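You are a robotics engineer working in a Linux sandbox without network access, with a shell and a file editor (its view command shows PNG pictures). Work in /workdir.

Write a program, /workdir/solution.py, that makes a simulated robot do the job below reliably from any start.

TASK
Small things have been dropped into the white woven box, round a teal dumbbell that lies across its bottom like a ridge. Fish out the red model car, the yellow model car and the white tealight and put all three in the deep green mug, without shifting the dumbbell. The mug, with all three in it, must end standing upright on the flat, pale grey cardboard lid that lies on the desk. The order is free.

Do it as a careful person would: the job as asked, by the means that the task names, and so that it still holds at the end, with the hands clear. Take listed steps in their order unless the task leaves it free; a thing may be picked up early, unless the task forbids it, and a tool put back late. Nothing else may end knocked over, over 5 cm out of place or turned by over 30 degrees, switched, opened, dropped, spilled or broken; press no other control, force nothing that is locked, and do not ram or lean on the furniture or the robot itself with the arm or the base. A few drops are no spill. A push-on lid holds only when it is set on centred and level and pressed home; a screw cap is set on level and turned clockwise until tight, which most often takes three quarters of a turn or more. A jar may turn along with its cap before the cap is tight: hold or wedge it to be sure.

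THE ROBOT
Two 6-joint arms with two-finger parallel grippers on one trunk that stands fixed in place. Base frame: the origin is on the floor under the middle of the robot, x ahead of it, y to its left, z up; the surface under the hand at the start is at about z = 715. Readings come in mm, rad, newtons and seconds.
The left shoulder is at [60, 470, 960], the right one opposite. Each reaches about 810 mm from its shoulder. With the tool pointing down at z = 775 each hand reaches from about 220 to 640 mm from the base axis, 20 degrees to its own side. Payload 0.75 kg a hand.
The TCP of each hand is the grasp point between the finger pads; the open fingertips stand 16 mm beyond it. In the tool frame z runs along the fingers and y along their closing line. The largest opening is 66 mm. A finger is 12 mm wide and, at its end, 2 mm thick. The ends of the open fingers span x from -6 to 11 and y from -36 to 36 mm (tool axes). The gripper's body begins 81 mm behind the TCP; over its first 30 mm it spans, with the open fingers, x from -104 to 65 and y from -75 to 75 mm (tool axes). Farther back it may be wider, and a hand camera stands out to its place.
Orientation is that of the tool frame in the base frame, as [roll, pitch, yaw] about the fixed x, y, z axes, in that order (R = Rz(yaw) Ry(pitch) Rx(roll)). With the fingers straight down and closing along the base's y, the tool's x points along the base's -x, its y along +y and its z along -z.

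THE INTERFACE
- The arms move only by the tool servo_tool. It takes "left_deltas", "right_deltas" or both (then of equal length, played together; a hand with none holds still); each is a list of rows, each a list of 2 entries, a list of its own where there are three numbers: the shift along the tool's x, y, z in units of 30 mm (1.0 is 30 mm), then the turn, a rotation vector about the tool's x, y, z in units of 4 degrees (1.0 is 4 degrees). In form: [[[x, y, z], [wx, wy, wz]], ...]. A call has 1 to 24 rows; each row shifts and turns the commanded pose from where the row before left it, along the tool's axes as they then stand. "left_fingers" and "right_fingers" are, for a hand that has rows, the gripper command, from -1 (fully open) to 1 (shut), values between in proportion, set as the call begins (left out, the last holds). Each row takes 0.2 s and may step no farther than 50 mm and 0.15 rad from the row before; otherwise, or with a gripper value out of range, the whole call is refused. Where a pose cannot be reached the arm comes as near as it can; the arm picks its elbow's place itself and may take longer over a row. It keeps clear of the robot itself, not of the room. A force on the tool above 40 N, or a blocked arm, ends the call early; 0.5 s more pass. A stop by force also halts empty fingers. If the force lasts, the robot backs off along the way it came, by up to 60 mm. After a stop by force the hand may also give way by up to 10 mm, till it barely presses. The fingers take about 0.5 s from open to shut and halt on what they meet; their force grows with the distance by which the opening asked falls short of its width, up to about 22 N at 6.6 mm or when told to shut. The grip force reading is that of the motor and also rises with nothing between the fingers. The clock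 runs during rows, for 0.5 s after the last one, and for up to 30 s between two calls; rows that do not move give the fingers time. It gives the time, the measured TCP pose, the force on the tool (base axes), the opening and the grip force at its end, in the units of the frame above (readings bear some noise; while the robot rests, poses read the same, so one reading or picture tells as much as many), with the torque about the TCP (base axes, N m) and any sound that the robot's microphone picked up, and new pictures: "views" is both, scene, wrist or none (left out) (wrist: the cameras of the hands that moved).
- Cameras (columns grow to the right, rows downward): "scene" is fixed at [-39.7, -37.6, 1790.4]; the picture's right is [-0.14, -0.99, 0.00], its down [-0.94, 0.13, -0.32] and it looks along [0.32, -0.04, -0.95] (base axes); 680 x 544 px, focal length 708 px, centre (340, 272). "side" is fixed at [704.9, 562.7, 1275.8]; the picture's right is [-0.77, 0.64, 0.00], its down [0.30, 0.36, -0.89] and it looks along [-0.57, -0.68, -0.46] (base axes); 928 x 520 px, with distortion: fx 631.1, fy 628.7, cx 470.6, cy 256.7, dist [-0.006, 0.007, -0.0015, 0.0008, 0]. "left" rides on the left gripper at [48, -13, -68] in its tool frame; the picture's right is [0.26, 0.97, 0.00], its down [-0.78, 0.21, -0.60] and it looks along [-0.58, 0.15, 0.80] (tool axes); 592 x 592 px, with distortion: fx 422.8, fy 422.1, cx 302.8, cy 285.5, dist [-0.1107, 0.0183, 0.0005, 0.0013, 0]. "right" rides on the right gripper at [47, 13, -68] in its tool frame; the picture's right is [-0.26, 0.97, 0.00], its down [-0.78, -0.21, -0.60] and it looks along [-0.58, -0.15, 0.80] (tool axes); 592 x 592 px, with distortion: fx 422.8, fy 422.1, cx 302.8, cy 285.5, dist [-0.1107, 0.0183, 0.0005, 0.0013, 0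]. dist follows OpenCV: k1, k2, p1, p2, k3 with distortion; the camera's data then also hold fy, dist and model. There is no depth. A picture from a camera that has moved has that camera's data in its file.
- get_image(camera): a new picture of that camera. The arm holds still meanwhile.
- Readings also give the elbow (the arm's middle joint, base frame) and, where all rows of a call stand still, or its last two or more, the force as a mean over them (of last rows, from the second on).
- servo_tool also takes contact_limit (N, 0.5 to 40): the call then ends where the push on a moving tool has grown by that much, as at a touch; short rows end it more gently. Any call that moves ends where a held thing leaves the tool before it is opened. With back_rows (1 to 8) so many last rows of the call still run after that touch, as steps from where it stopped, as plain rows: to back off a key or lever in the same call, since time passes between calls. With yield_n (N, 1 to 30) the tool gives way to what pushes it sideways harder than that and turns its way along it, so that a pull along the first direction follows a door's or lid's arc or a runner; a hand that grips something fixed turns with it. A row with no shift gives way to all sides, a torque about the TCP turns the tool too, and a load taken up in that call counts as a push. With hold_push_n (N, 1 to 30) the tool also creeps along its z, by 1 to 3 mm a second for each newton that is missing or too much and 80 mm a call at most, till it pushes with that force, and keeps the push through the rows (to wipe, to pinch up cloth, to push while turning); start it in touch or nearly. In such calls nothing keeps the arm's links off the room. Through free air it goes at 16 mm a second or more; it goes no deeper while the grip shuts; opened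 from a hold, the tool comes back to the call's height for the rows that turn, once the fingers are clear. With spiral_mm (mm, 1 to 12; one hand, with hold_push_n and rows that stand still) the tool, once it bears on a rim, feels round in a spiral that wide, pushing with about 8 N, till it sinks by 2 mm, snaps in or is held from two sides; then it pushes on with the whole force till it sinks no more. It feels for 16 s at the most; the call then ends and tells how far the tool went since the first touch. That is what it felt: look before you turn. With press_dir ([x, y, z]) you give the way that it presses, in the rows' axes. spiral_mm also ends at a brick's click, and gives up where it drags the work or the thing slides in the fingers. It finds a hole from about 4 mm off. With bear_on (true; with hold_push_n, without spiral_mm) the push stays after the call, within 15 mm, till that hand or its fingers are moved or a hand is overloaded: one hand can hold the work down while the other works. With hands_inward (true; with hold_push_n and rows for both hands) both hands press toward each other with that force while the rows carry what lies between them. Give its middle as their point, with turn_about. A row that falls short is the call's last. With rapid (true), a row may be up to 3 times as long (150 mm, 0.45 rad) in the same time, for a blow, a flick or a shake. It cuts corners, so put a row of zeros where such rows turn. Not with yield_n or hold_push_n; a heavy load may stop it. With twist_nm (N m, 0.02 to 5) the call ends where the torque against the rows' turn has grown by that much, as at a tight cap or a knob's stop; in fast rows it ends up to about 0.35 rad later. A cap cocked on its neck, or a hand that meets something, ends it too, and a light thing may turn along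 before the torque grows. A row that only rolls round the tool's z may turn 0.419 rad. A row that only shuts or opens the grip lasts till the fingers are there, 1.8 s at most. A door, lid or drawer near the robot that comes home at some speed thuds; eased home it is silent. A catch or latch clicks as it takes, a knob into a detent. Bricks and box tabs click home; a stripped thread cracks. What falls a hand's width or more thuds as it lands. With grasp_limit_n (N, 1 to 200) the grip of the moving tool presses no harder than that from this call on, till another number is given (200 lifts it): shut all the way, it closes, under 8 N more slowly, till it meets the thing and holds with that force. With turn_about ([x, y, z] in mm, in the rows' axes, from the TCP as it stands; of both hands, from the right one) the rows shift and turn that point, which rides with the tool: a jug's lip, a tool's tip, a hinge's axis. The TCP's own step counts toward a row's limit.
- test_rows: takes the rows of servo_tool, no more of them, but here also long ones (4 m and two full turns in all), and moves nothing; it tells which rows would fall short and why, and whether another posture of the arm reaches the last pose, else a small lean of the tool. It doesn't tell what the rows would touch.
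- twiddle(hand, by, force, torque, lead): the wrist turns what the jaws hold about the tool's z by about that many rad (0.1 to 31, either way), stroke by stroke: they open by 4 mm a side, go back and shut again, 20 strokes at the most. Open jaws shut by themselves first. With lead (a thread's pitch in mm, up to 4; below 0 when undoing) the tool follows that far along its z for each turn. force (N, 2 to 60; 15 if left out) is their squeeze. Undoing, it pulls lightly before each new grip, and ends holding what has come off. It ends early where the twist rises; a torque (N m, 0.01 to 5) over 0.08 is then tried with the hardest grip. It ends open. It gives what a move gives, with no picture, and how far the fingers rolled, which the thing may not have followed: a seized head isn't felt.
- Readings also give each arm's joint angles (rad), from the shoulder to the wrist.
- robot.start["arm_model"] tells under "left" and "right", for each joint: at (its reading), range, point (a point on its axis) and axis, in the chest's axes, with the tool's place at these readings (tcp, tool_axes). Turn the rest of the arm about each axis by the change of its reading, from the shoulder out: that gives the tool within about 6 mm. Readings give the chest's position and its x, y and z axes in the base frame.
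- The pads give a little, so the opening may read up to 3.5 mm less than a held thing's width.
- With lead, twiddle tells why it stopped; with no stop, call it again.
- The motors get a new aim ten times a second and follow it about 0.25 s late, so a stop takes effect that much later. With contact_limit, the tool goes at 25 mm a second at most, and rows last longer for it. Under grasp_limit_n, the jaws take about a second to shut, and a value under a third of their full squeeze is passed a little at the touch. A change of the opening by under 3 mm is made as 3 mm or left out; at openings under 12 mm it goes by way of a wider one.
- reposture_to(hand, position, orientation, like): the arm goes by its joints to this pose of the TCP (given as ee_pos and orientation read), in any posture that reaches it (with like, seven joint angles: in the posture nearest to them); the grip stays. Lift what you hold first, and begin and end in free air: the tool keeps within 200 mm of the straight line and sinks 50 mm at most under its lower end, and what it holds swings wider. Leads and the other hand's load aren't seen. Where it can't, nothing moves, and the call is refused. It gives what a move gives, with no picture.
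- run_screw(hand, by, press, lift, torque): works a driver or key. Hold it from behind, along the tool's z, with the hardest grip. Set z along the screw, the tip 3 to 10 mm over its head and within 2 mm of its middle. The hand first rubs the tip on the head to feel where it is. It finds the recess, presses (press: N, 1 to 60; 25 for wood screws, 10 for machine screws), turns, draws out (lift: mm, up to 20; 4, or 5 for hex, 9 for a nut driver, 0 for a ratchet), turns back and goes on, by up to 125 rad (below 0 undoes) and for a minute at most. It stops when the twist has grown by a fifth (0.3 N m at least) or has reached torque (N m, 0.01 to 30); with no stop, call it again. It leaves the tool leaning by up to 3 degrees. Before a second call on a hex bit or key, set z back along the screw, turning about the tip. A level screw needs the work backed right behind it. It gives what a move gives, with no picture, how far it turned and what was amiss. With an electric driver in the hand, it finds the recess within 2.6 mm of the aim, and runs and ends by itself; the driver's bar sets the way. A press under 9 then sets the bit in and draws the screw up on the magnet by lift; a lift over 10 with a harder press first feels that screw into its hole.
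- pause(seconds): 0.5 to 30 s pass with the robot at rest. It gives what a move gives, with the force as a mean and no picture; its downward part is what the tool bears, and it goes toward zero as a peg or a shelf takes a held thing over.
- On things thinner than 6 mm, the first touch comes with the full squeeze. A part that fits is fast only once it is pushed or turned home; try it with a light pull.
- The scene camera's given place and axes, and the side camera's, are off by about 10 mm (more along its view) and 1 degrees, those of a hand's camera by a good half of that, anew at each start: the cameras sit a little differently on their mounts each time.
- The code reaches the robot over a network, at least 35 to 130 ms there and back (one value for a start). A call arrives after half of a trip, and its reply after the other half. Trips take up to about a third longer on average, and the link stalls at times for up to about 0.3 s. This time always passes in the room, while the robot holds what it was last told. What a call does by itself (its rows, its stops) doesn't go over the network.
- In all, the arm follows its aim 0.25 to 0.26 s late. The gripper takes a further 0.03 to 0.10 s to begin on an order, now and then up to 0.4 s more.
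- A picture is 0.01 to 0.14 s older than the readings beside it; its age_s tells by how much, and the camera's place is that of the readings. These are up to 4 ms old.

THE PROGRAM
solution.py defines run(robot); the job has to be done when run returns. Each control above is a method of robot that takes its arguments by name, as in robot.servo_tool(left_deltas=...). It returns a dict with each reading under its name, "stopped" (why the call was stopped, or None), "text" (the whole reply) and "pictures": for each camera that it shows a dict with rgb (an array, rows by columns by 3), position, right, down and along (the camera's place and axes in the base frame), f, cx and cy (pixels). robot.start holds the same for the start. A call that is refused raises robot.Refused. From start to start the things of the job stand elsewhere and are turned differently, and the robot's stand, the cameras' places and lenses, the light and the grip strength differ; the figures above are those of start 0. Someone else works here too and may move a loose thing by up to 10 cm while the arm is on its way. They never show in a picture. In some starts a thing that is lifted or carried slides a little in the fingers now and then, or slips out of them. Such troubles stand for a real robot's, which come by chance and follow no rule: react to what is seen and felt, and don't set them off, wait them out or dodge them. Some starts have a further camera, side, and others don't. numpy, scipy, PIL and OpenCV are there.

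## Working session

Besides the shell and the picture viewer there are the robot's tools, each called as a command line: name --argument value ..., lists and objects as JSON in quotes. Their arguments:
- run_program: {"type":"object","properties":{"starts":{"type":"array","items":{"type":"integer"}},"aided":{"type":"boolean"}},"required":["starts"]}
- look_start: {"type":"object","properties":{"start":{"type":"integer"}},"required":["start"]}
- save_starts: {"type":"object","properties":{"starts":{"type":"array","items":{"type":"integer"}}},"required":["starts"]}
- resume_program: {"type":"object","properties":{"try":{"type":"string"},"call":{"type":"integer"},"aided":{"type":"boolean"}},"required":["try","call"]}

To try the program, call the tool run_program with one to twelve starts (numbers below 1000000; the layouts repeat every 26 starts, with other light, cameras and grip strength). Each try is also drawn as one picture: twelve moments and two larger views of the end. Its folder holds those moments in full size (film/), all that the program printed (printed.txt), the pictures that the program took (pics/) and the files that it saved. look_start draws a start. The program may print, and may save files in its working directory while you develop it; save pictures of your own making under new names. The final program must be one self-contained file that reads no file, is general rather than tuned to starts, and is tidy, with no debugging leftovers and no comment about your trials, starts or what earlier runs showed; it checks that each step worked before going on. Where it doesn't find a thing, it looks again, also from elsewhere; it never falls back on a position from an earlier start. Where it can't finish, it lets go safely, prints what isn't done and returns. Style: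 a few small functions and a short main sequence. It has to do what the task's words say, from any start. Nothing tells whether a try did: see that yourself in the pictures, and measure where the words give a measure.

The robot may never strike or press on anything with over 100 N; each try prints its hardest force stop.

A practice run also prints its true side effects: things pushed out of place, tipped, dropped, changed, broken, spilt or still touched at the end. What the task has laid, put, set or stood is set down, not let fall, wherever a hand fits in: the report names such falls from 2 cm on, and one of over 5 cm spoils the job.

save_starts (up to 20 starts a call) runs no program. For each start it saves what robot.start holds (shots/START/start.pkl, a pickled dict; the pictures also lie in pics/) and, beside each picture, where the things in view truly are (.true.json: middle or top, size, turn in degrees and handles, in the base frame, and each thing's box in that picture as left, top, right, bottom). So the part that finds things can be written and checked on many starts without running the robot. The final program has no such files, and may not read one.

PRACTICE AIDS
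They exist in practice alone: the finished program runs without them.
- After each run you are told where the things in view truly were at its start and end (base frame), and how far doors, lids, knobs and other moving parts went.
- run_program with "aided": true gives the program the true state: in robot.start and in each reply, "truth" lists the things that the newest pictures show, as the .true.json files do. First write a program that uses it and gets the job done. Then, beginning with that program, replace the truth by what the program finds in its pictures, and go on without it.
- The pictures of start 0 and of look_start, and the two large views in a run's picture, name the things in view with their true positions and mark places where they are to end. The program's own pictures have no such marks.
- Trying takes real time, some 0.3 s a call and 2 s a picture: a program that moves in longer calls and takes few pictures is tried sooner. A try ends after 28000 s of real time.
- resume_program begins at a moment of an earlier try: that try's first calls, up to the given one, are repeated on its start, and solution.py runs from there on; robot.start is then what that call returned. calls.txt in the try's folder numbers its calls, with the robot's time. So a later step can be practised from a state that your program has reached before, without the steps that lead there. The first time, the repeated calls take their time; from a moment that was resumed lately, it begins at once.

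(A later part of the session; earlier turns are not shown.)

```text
truly, at the end (base frame, mm): model car middle [348.0, -310.0, 783.0], turned 64.0 degrees; mug middle [350.0, -310.0, 775.0], turned -30.0 degrees; model car middle [321.0, -291.0, 783.0], turned -44.0 degrees; tealight middle [336.0, -304.0, 743.0], turned -98.0 degrees; box lid middle [334.0, -308.0, 721.0], turned -51.0 degrees; dumbbell middle [380.0, 200.0, 756.0], turned 0.0 degrees; model car rear wheels middle [326.0, -299.0, 802.0], turned to -127.3 degrees (shut 0.0, open 360.0); model car front wheels middle [345.0, -302.0, 802.0], turned to -69.1 degrees (shut 0.0, open 360.0); model car front wheels middle [326.0, -299.0, 764.0], turned to 9.3 degrees (shut 0.0, open 360.0); model car rear wheels middle [345.0, -302.0, 764.0], turned to -119.7 degrees (shut 0.0, open 360.0); woven box middle [380.0, 200.0, 782.0], turned -90.0 degrees; left pedal middle [670.0, -588.0, 896.0], turned to -0.0 degrees (shut 0.0, open 360.0); dumbbell middle [630.0, 500.0, 741.0], turned -6.0 degrees; dumbbell middle [640.0, 400.0, 741.0], turned 5.0 degrees; massage ball middle [610.0, 270.0, 752.0], turned -90.0 degrees
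truly, parts that move: start key slides from 0 (shut) to 2 (open) mm: -0 at the start, -0 to -0 on the way, -0 at the end; model car front wheels turns from 0 (shut) to 360 (open) degrees: -0 at the start, -0 to -0 on the way, 0 at the end; model car rear wheels turns from 0 (shut) to 360 (open) degrees: -0 at the start, -0 to -0 on the way, 0 at the end; timer dial turns from 0 (shut) to 270 (open) degrees: 0 at the start, 0 to 0 on the way, 0 at the end; model car front wheels turns from 0 (shut) to 360 (open) degrees: -0 at the start, -0 to -0 on the way, 0 at the end; model car rear wheels turns from 0 (shut) to 360 (open) degrees: -0 at the start, -0 to -0 on the way, 0 at the end; model car front wheels turns from 0 (shut) to 360 (open) degrees: -0 at the start, -69.2 to 4.7 on the way, -69.2 at the end; left pedal turns from 0 (shut) to 360 (open) degrees: -0 at the start, -0 to -0 on the way, -0 at the end

start 40063: the program ran to its end; ended at 540 s after 333 calls; force stops 0; side effects: none; picture: runs/055_start40063/film.png
truly, at the start (base frame, mm): model car middle [380.0, 180.0, 738.0], turned -90.0 degrees; mug middle [300.0, -129.0, 762.0], turned 94.0 degrees; model car middle [340.0, 20.0, 738.0], turned -90.0 degrees; tealight middle [420.0, 20.0, 731.0], turned -90.0 degrees; box lid middle [335.0, -352.0, 721.0], turned -21.0 degrees; dumbbell middle [380.0, 100.0, 756.0], turned 0.0 degrees; woven box middle [380.0, 100.0, 782.0], turned -90.0 degrees; model car rear wheels middle [340.0, 39.0, 729.0], turned to -0.0 degrees (shut 0.0, open 360.0); model car front wheels middle [340.0, 1.0, 729.0], turned to -0.0 degrees (shut 0.0, open 360.0); model car front wheels middle [380.0, 161.0, 729.0], turned to -0.0 degrees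 (shut 0.0, open 360.0); model car rear wheels middle [380.0, 199.0, 729.0], turned to -0.0 degrees (shut 0.0, open 360.0); timer dial middle [574.0, -66.0, 759.0], turned to 0.0 degrees (shut 0.0, open 270.0); massage ball middle [610.0, 90.0, 752.0], turned -90.0 degrees; massage ball middle [610.0, 170.0, 752.0], turned -90.0 degrees; stretch timer middle [570.0, -100.0, 733.0], turned -90.0 degrees; start key middle [557.0, -145.0, 751.0], slid to -0.0 (shut 0.0, open 2.0)
truly, at the end (base frame, mm): model car middle [333.0, -349.0, 810.0], turned -54.0 degrees; mug middle [336.0, -331.0, 775.0], turned 87.0 degrees; model car middle [334.0, -348.0, 784.0], turned 126.0 degrees; tealight middle [345.0, -342.0, 754.0], turned -163.0 degrees; box lid middle [335.0, -352.0, 721.0], turned -21.0 degrees; dumbbell middle [380.0, 100.0, 756.0], turned 0.0 degrees; model car front wheels middle [346.0, -364.0, 807.0], turned to -18.3 degrees (shut 0.0, open 360.0); model car rear wheels middle [348.0, -364.0, 783.0], turned to -189.9 degrees (shut 0.0, open 360.0); model car rear wheels middle [325.0, -335.0, 796.0], turned to -228.1 degrees (shut 0.0, open 360.0); model car front wheels middle [327.0, -335.0, 769.0], turned to 239.5 degrees (shut 0.0, open 360.0); left pedal middle [670.0, -688.0, 896.0], turned to -0.0 degrees (shut 0.0, open 360.0); woven box middle [380.0, 100.0, 782.0], turned -90.0 degrees
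truly, parts that move: model car rear wheels turns from 0 (shut) to 360 (open) degrees: -0 at the start, -0 to -0 on the way, -0 at the end; model car front wheels turns from 0 (shut) to 360 (open) degrees: -0 at the start, -0 to -0 on the way, -0 at the end; model car front wheels turns from 0 (shut) to 360 (open) degrees: -0 at the start, -0 to -0 on the way, 0 at the end; model car rear wheels turns from 0 (shut) to 360 (open) degrees: -0 at the start, -0 to -0 on the way, 0 at the end; timer dial turns from 0 (shut) to 270 (open) degrees: 0 at the start, 0 to 0 on the way, 0 at the end; start key slides from 0 (shut) to 2 (open) mm: -0 at the start, -0 to -0 on the way, -0 at the end; model car rear wheels turns from 0 (shut) to 360 (open) degrees: -0 at the start, -200.2 to 30.4 on the way, -189.4 at the end; model car front wheels turns from 0 (shut) to 360 (open) degrees: -0 at the start, -206.8 to 179.2 on the way, -18.8 at the end
```

```bash
cd /workdir && cmp solution.py tmp/solution_ctx10b.py && echo same && wc -l solution.py && ls runs | tail -14 && for d in runs/055_*; do echo "== $d"; cat $d/printed.txt | head -30; done; grep -n "open(\|pickle\|truth\|imwrite\|np.save\|np.load" solution.py
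```

```text
same
1437 solution.py
053_start40050
054_start40050
055_start40052
055_start40053
055_start40054
055_start40055
055_start40056
055_start40057
055_start40058
055_start40059
055_start40060
055_start40061
055_start40062
055_start40063
== runs/055_start40052
== runs/055_start40053
== runs/055_start40054
== runs/055_start40055
== runs/055_start40056
== runs/055_start40057
== runs/055_start40058
== runs/055_start40059
== runs/055_start40060
== runs/055_start40061
== runs/055_start40062
== runs/055_start40063
```

```bash
cd /workdir && ls runs/055_start40063 runs/055_start40063/film; cat tmp/sheet.py
```

```text
runs/055_start40063:
calls.txt
film
film.png
pics
printed.txt
solution.py

runs/055_start40063/film:
00_0s.png
01_23s.png
02_44s.png
03_71s.png
04_117s.png
05_147s.png
06_192s.png
07_239s.png
08_299s.png
09_370s.png
10_441s.png
11_540s.png
import glob,sys
from PIL import Image, ImageDraw
d,lo,hi=sys.argv[1],int(sys.argv[2]),int(sys.argv[3])
fs=[f for f in sorted(glob.glob(d+'/pics/*.png')) if lo<=int(f.split('/')[-1][:3])<=hi]
n=8;s=222
W=Image.new('RGB',(n*s,(len(fs)+n-1)//n*s))
for k,f in enumerate(fs):
    im=Image.open(f).convert('RGB').resize((s,s)); ImageDraw.Draw(im).text((4,4),f.split('/')[-1],fill=(255,0,0)); W.paste(im,(k%n*s,k//n*s))
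W.save(sys.argv[4] if len(sys.argv)>4 else 'tmp/o.png')
```

View /workdir/runs/055_start40063/film.png

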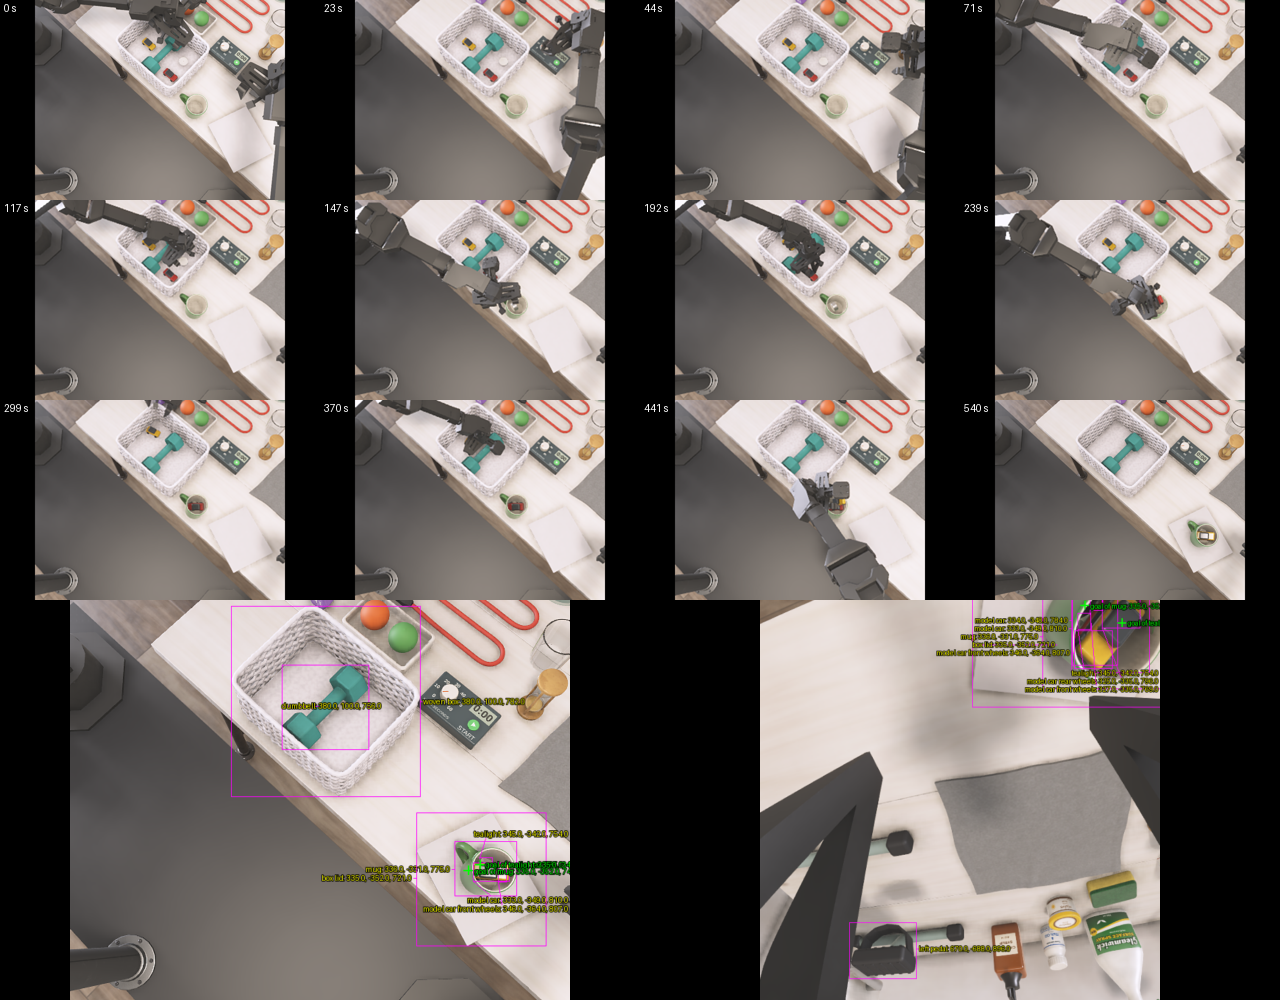

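View /workdir/runs/055_start40053/film.png

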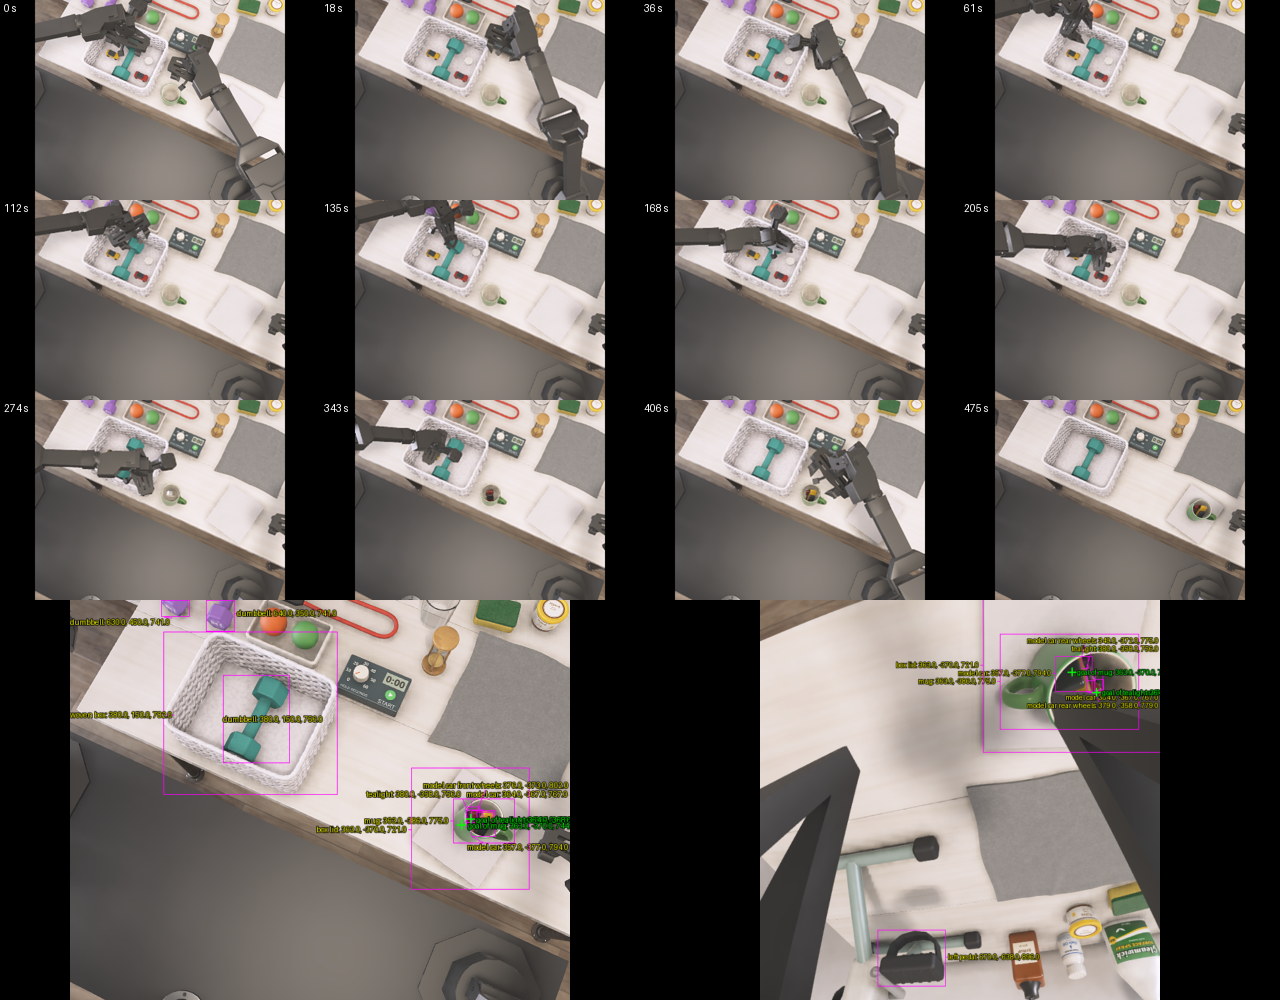

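```bash
cd /workdir && sed -n 1,480p solution.py
```

```text
"""Fish two model cars and a tealight out of the woven box into the mug, and stand the mug on the lid.

Lengths are in mm and angles in degrees; a pose is a 4 x 4 matrix, and most helpers take batches of poses.
"""
import itertools
from functools import cached_property, partial

import cv2
import numpy as np
from scipy.optimize import least_squares
from scipy.spatial.transform import Rotation

DESK = 715.0                                    # rough height of the desk top
HOVER = 910.0                                   # from this height on, a hand and its load clear the box
UP = np.array([0.0, 0.0, 1.0])
CARS = ("red car", "yellow car")
LOOSE = ("tealight",) + CARS                    # the things to fetch, in this order


class Failed(Exception):
    """A step that could not be done."""


# ---------------------------------------------------------------- geometry

def vec(x=0.0, y=0.0, z=0.0):
    return np.stack(np.broadcast_arrays(x, y, z), -1).astype(float)


def grid(*axes):
    """All combinations of the values, one row each."""
    return np.stack(np.meshgrid(*axes, indexing="ij"), -1).reshape(-1, len(axes)).astype(float)


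def norm(v):
    return np.linalg.norm(v, axis=-1)


def unit(v):
    return v / norm(v)[..., None]


def shift(v):
    v = np.asarray(v, float)
    T = np.tile(np.eye(4), v.shape[:-1] + (1, 1))
    T[..., :3, 3] = v
    return T


def spin(v):
    """The turn by a rotation vector."""
    v = np.asarray(v, float)
    T = shift(0 * v)
    T[..., :3, :3] = Rotation.from_rotvec(v.reshape(-1, 3), degrees=True).as_matrix().reshape(v.shape + (3,))
    return T


def turn(axis, angle):
    return spin(vec(**{axis: angle}))


def at(T):
    return T[..., :3, 3]


def place(T, points):
    return points @ np.swapaxes(T[..., :3, :3], -1, -2) + at(T)[..., None, :]


def bearing(v):
    return np.degrees(np.arctan2(v[..., 1], v[..., 0]))


def angle(cosine):
    return np.degrees(np.arccos(np.clip(cosine, -1, 1)))


def slope(v):
    return 90 - angle(abs(v[..., 2]))


def headings(angles):
    return np.stack([np.cos(np.radians(angles)), np.sin(np.radians(angles))], -1)


def ring(radius, z=0.0, n=24):
    return vec(*radius * headings(np.arange(n) * 360 / n).T, z)


def rectangle(x, y, z, n=10):
    corners = vec((x, -x, -x, x, x), (y, y, -y, -y, y), z)
    return np.concatenate([np.linspace(a, b, n, endpoint=False) for a, b in zip(corners, corners[1:])])


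def in_parts(function, rows, size):
    """Applies the function to a limited number of rows at a time, which saves memory."""
    return np.concatenate([function(part) for part in np.array_split(rows, len(rows) // size + 1)])


def softened(errors, scale):
    """Errors whose squares grow only slowly beyond the scale, so that outliers count little."""
    return scale * np.sign(errors) * np.sqrt(np.log1p((errors / scale) ** 2))


def downward(yaw, lean_x=0.0, lean_y=0.0):
    """Fingers down, turned by yaw, then the top of the hand leant toward the base's x and y."""
    return spin(vec(-np.asarray(lean_y), lean_x)) @ turn("z", yaw) @ turn("y", 180)


inv = np.linalg.inv


# ---------------------------------------------------------------- shapes
# A room is a dict of the poses of the things found so far. Each shape gives the distance from points in its own axes.

def block(*spans):
    """Distance to a block, given as (coordinate, from, to) for each of its axes; negative inside."""
    out = [abs(value - (low + high) / 2) - (high - low) / 2 for value, low, high in spans]
    return np.sqrt(sum(np.maximum(o, 0) ** 2 for o in out)) + np.minimum(np.max(out, 0), 0)


def box_plan(x, y):
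    """Distance outward from the inner face of the box's walls."""
    return block((x, -90, 90), (y, -120, 120)) - 20


def car_shape(x, y, z):
    """Body, cabin and wheels of a car that is either way up."""
    return np.min([block((x, -31, 31), (y, -14, 14), (z, -6, 6)), block((x, -19, 19), (y, -12, 12), (z, -16, 16)),
                   block((abs(x), 13, 25), (y, -15.5, 15.5), (z, -10, 10))], 0)


def dumbbell_shape(x, y, z):
    hexagon = np.maximum(abs(z), 0.866 * abs(y) + 0.5 * abs(z))
    return np.minimum(block((abs(x), 51, 94), (hexagon, -33, 33)), block((x, -60, 60), (np.hypot(y, z), -16, 16)))


def mug_shape(x, y, z):
    return np.minimum(block((np.hypot(x, y), 34, 39), (z, -95, 0)), block((x, 39, 77), (y, -7, 7), (z, -80, -8)))


SHAPES = {
    "box": lambda x, y, z: block((box_plan(x, y), 0, 12), (z, 0, 135)),
    "dumbbell": dumbbell_shape,
    "mug": mug_shape,
    "red car": car_shape,
    "yellow car": car_shape,
    "tealight": lambda x, y, z: block((np.hypot(x, y), -19, 19), (z, -8.5, 8.5)),
}
BULKY = ("box", "dumbbell", "mug")


def local(T, points):
    return np.moveaxis((points - at(T)) @ T[:3, :3], -1, 0)


def gap(room, points, names=BULKY):
    """Distance from the points to the nearest of the named things, or to the plate that the robot stands on."""
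    plate = block(*zip(np.moveaxis(points, -1, 0), (-300, -650, 780), (190, 650, 835)))
    return np.min([plate] + [SHAPES[name](*local(room[name], points)) for name in names if name in room], 0)


def wall_gap(room, points, within):
    """Distance to the box, taken as solid beyond its walls for a hand within it, and else as solid all through."""
    x, y, z = local(room["box"], points)
    return block((box_plan(x, y), *((0, 999) if within else (-999, 12))), (z, -999, 135))


def in_box(room, points):
    return box_plan(*local(room["box"], points)[:2]) < 5


def in_mug(room, points):
    return norm((points - at(room["mug"]))[..., :2]) < 34


def desk(room):
    """The measured height of the desk top."""
    return room["box"][2, 3]


def ground(room, points):
    """Height of what lies under the points: the desk, the lid, or the bottom of the box or the mug."""
    height = desk(room) + 8.0 * in_box(room, points)
    if "lid" in room:
        x, y, _ = local(room["lid"], points)
        height = height + 13.0 * ((abs(x) < 86) & (abs(y) < 101))
    if "mug" in room:
        height = np.where(in_mug(room, points), room["mug"][2, 3] - 87, height)
    return height


FINGERTIP = np.array([2.7, 0.0, 16.5])          # the point midway between the fingers' ends, in the tool's axes


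def finger(heights):
    """Points round the +y finger at these heights over its tip, in the tool's axes, with the gripper shut."""
    h, across, outer = grid(heights, (-1, 0, 1), (0, 1)).T
    return FINGERTIP + vec(across * np.minimum(5.5 + 0.34 * h, 28), 0.04 * h + outer * np.minimum(2 + 0.42 * h, 24), -h)


# ---------------------------------------------------------------- the arms

JOINT_RANGE = np.array([(-120, 11, 36, -100, 15, -168), (120, 150, 150, 100, 122, 168)])
LAG_RANGE = np.array([(-1, -1.4, -2.5, -1.5, -1.5, -1.5), (1, 4, 1.5, 1.5, 1.5, 1.5)])
BACKLASH = np.array([0.15, 2.0, 0.7, 0, 0, 0])  # by how much friction changes a joint's lag when it turns back
STILL = [[0, 0, 0], [0, 0, 0]]


def rows_between(a, b):
    """The rows for servo_tool that lead from one pose to another."""
    way, twist = at(b) - at(a), Rotation.from_matrix(a[:3, :3].T @ b[:3, :3]).as_rotvec(degrees=True)
    parts = int(max(norm(twist) / 8, norm(way) / 48)) + 1
    axes = (a @ spin(np.outer(np.arange(parts) / parts, twist)))[:, :3, :3]
    return [[step.tolist(), (twist / 4 / parts).tolist()] for step in way @ axes / 30 / parts]


def lifted(pose):
    return shift(vec(z=np.maximum(HOVER - pose[..., 2, 3], 0))) @ pose


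class Arm:
    """One arm with its hand camera. All its poses are corrected by the calibration."""

    def __init__(self, robot, side):
        self.robot, self.side, self.reply = robot, side, robot.start
        model = robot.start["arm_model"][side]
        shoulder, elbow, wrist = np.array(model["point"])[[1, 3, 5]]
        self.shoulder = shoulder + robot.start["chest position"]
        self.links = norm(np.diff([shoulder, elbow, wrist, model["tcp"]], axis=0))
        self.mount = self.nominal_mount = inv(self.reading) @ camera_pose(robot.start["pictures"][side])
        self.offsets, self.parked, self.other = np.zeros(6), False, None
        self.taken = None                       # the pose and opening from which the fingers were shut
        self.start_anew()

    def start_anew(self):
        self.sent = self.reading                # the last commanded pose
        self.ways = np.zeros(6)                 # the way that each joint last turned

    def joints(self, T):
        """Heading, rise of the upper arm, bend of the elbow, and roll, pitch, roll of the wrist."""
        upper, fore, hand = self.links
        wrist = at(T) - hand * T[..., :3, 2] - self.shoulder
        span = np.minimum(norm(wrist), upper + fore)
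        rise = np.degrees(np.arcsin(wrist[..., 2] / norm(wrist)))
        above, below = (angle((a * a + span ** 2 - b * b) / (2 * a * span)) for a, b in ((upper, fore), (fore, upper)))
        rest = turn("y", rise - below) @ turn("z", -bearing(wrist)) @ T @ turn("y", -90)
        angles = Rotation.from_matrix(rest[..., :3, :3].reshape(-1, 3, 3)).as_euler("XYX", degrees=True)
        return np.concatenate([vec(bearing(wrist), rise + above, above + below), angles.reshape(wrist.shape)], -1)

    def forward(self, q):
        upper, fore, hand = (shift(vec(length)) for length in self.links)
        heading, rise, bend, roll, pitch, twist = np.moveaxis(q, -1, 0)
        return (shift(self.shoulder) @ turn("z", heading) @ turn("y", -rise) @ upper @ turn("y", bend) @ fore
                @ turn("x", roll) @ turn("y", pitch) @ turn("x", twist) @ hand @ turn("y", 90))

    def spare(self, T):
        """How far the joints stay from their limits; below zero the pose is out of reach."""
        q = self.joints(T) - self.offsets
        return np.minimum(q - JOINT_RANGE[0], JOINT_RANGE[1] - q).min(-1)

    @property
    def reading(self):
        T = shift(self.reply[self.side + "_ee_pos"])
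        T[:3, :3] = Rotation.from_euler("xyz", self.reply[self.side + "_orientation"]).as_matrix()
        return T

    @property
    def pose(self):
        return self.forward(self.joints(self.reading) + self.offsets)

    @property
    def opening(self):
        return self.reply[self.side + "_gripper_width"]

    @property
    def holds(self):
        return self.taken is not None and self.opening > 1.5

    def path(self, start, goal, step=40.0):
        """Poses along a straight line; the hand turns the way that keeps the wrist off its limits."""
        q0, q1 = self.joints(start), self.joints(goal)
        count = int(max(norm(at(goal) - at(start)) / step, abs(q1 - q0).sum() / 12)) + 1
        part = np.linspace(0, 1, count + 1)[:, None]
        poses = self.forward(q0 + part * (q1 - q0))
        poses[:, :3, 3] = at(start) + part * (at(goal) - at(start))
        return poses

    def play(self, rows, **more):
        for k in range(0, len(rows), 24):
            self.reply = self.robot.servo_tool(**{self.side + "_deltas": rows[k:k + 24]}, **more)
            if self.reply["stopped"]:
                self.start_anew()
                return False
        return True

    def move(self, goal, step=40.0):
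        """One move to the goal that allows for the joints' lag. False if it was stopped."""
        q = self.joints(self.path(self.pose, goal, step)) - self.offsets
        ways = np.where(abs(q[-1] - q[-2]) > 0.1, np.sign(q[-1] - q[-2]), self.ways)
        lag = self.joints(self.sent) - self.joints(self.reading) + BACKLASH * (ways - self.ways) / 2
        poses = self.forward(q + np.clip(lag, *LAG_RANGE))
        poses[0] = self.sent
        self.sent, self.ways = poses[-1], ways
        return self.play([row for a, b in zip(poses, poses[1:]) for row in rows_between(a, b)])

    def reach(self, goal, step=40.0, within=1.3):
        """Moves, and makes up for what the soft joints fall short. False if stopped or held up."""
        miss = np.inf
        for _ in range(4):
            if not self.move(goal, step):
                return False
            before, miss = miss, norm((at(goal) - at(self.pose)) * (1, 1, 0.5))
            if miss < within or miss > max(0.8 * before, within + 3):
                break
        return miss < within + 3

    def travel(self, goal):
        """Rises clear of everything on the desk and goes to a pose up there, with the other arm out of the way."""
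        if not self.other.parked:
            self.other.park()
        self.parked = False
        return self.rise() and self.move(goal)

    def rise(self):
        pose = self.pose
        return pose[2, 3] > HOVER - 15 or self.reach(lifted(pose), 25, within=8)

    def park(self):
        self.rise()
        self.parked = self.move(shift([300, self.shoulder[1], 1000]) @ downward(0))

    def grip(self, opening):
        self.taken = (self.pose, self.opening) if opening == 0 else None
        self.play([STILL] * 5, **{self.side + "_fingers": float(np.clip(1 - opening / 33, -1, 1))})

    def settle(self, goal):
        """Comes down to the goal in short steps, or till what the hand holds stands on something."""
        self.move(shift(10 * UP) @ goal, 8)
        for height in (5, 1, -3):
            if not self.move(shift(height * UP) @ goal, 4) or self.pose[2, 3] > goal[2, 3] + height + 4:
                break

    def withdraw(self):
        """Sets anything that the hand still holds down where it was taken, then rises and opens."""
        if self.holds:
            pose, opening = self.taken
            over = lifted(pose)
            if self.travel(over) and self.reach(over, within=3) and self.reach(shift(30 * UP) @ pose, 25):
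                self.settle(shift(3 * UP) @ pose)
            self.grip(opening)
        self.rise()
        self.grip(66)

    def drag(self, touch, way):
        """Presses lightly down and draws along what the fingertips meet at the pose of the touch, for as long as
        they stay on top of it. Then rises."""
        axes, rows, lowest = self.pose[:3, :3], [STILL] * 12, touch[2, 3] - 13
        for _ in range(4):
            pressed = self.play(rows, hold_push_n=3, press_dir=(-UP @ axes).tolist())
            if not (pressed and lowest < self.pose[2, 3] < touch[2, 3] + 6):
                break
            lowest = max(lowest, self.pose[2, 3] - 9)
            rows = [STILL] * 6 + [[(way @ axes / 30 / 18).tolist(), [0, 0, 0]]] * 6
        self.start_anew()
        self.rise()
        self.stay()

    def stay(self):
        """Makes the measured pose the commanded one, which pressing has shifted by an unknown amount."""
        position, orientation, like = (self.reply[self.side + k] for k in ("_ee_pos", "_orientation", "_joint angles"))
        self.start_anew()
        self.reply = self.robot.reposture_to(hand=self.side, position=position, orientation=orientation, like=like)

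    def look(self):
        return View(self.robot.get_image(camera=self.side)["pictures"][self.side], self)


# ---------------------------------------------------------------- pictures

COLOURS = {"red car": (-14, 13, 0.3), "yellow car": (34, 58, 0.4), "dumbbell": (155, 190, 0.28), "mug": (75, 145, 0.2)}


def camera_pose(picture):
    T = shift(picture["position"])
    T[:3, :3] = Rotation.from_matrix(np.array([picture[k] for k in ("right", "down", "along")]).T).as_matrix()
    return T


class View:
    """A picture without its lens distortion, and where it was taken from."""

    def __init__(self, picture, arm=None):
        f, distortion = picture["f"], np.array(picture.get("dist", np.zeros(5)))
        self.K = np.array([[f, 0, picture["cx"]], [0, picture.get("fy", f), picture["cy"]], [0, 0, 1]])
        self.rgb = cv2.undistort(np.ascontiguousarray(picture["rgb"]), self.K, distortion)
        self.pose, self.arm = camera_pose(picture), arm
        if arm:
            self.side, self.joints, self.opening = arm.side, arm.joints(arm.reading), arm.opening
            self.pose = arm.pose @ arm.mount

    def project(self, points):
        p = (points - at(self.pose)) @ (self.pose[:3, :3] @ self.K.T)
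        return p[..., :2] / np.maximum(p[..., 2:], 1.0)

    def scale(self, points):
        """Pixels to the mm at the points."""
        return self.K[0, 0] / np.maximum((points - at(self.pose)) @ self.pose[:3, 2], 20)

    def rays(self, pixels):
        """Unit directions of pixels in the camera's own axes."""
        return unit(vec(pixels[..., 0], pixels[..., 1], 1) @ inv(self.K).T)

    def lift(self, pixels, z):
        """The points at height z that the pixels show."""
        d = self.rays(np.asarray(pixels, float)) @ self.pose[:3, :3].T
        return at(self.pose) + d * (z - self.pose[2, 3]) / np.minimum(d[..., 2:], -1e-3)

    def sample(self, image, pixels):
        column, row = (np.clip(pixels[..., k] + 0.5, 0, image.shape[1 - k] - 1).astype(int) for k in (0, 1))
        return image[row, column]

    @cached_property
    def clear(self):
        """The part of the picture that is neither its border nor a finger."""
        image = np.zeros(self.rgb.shape[:2], bool)
        image[5:-5, 5:-5] = True
        for side in (-1, 1) if self.arm else ():
            image &= ~self.covered_by((finger((0, 50, 62)) + (0, self.opening / 2, 0)) * (1, side, 1))
        return image

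    def covered_by(self, corners):
        """The part of the picture that a solid covers, given in the tool's axes."""
        image = np.zeros(self.rgb.shape[:2], np.uint8)
        pixels = self.project(place(self.pose @ inv(self.arm.mount), corners))
        cv2.fillConvexPoly(image, cv2.convexHull(np.clip(pixels, -9000, 9000).astype(np.int32)), 1)
        return cv2.dilate(image, np.ones((5, 5))) > 0

    def shows(self, room, points, skip=None):
        """Whether the points are in the picture with nothing bulky in front of them."""
        return self.sample(self.clear, self.project(points)) & in_sight(room, points, at(self.pose), skip)

    @cached_property
    def hsv(self):
        """Hue, saturation and brightness, once the colour cast is taken out."""
        rgb = cv2.GaussianBlur(self.rgb.astype(np.float32), (0, 0), 0.7)
        dim = rgb.min(2)
        white = np.median(rgb[dim >= np.percentile(dim, 70)], 0)
        return np.moveaxis(cv2.cvtColor(rgb / white, cv2.COLOR_RGB2HSV), -1, 0)

    def mask(self, name):
        low, high, vivid = COLOURS[name]
        hue, saturation, value = self.hsv
        return ((hue - low) % 360 < high - low) & (saturation > vivid) & (saturation * value > 0.05)

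    @cached_property
    def coloured(self):
        return np.any([self.mask(name) for name in COLOURS if name != "mug"], 0)

    def patches(self, name):
        """The pixels of each patch that has a thing's colour, largest first."""
        mask = self.mask(name)
        labels = cv2.connectedComponents(cv2.dilate(mask.astype(np.uint8), np.ones((3, 3))))[1][mask]
        pixels, counts = np.argwhere(mask)[:, ::-1].astype(float), np.bincount(labels)
        return [pixels[labels == k] for k in np.argsort(-counts)[:30] if counts[k] > 15]

    @cached_property
    def edges(self):
        """The way across the edge at each pixel, as a doubled angle; of length 1 where it stands out of the grain."""
        image = cv2.GaussianBlur(np.log(self.rgb.astype(np.float32).sum(2) + 60), (0, 0), 0.8)
        slope = cv2.Scharr(image, -1, 1, 0) + 1j * cv2.Scharr(image, -1, 0, 1)
        field = slope ** 2 / (abs(slope) ** 2 + (3 * np.percentile(abs(slope[self.clear]), 30)) ** 2 + 0.01)
        return np.dstack([field.real, field.imag]) * self.clear[..., None]


def in_sight(room, points, eyes, skip=None):
    """Whether nothing bulky stands between the points and the eyes."""
    way = eyes - points
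    steps = np.arange(8.0, 200, 6).reshape((-1,) + (1,) * way.ndim)
    line = points + way * np.minimum(steps / norm(way)[..., None], 1)
```

```bash
cd /workdir && head -20 runs/055_start40063/calls.txt | cut -c1-260; for d in runs/055_*; do echo "== $d $(wc -l < $d/calls.txt)"; grep -i "stop\|left the\|slip\|thud\|sound" $d/calls.txt | cut -c1-220 | head; done
```

```text
1 1.6 s servo_tool
2 6.4 s servo_tool
3 8.0 s servo_tool
4 11.1 s servo_tool
5 11.2 s get_image
6 15.4 s servo_tool
7 15.5 s get_image
8 17.7 s servo_tool
9 17.7 s get_image
10 21.1 s servo_tool
11 21.2 s get_image
12 23.0 s servo_tool
13 23.0 s get_image
14 26.4 s servo_tool
15 26.5 s get_image
16 30.3 s servo_tool
17 30.3 s get_image
18 34.1 s servo_tool
19 34.1 s get_image
20 36.3 s servo_tool
== runs/055_start40052 275
== runs/055_start40053 278
== runs/055_start40054 270
== runs/055_start40055 237
== runs/055_start40056 221
== runs/055_start40057 235
== runs/055_start40058 252
== runs/055_start40059 239
== runs/055_start40060 269
== runs/055_start40061 335
== runs/055_start40062 225
== runs/055_start40063 333
```

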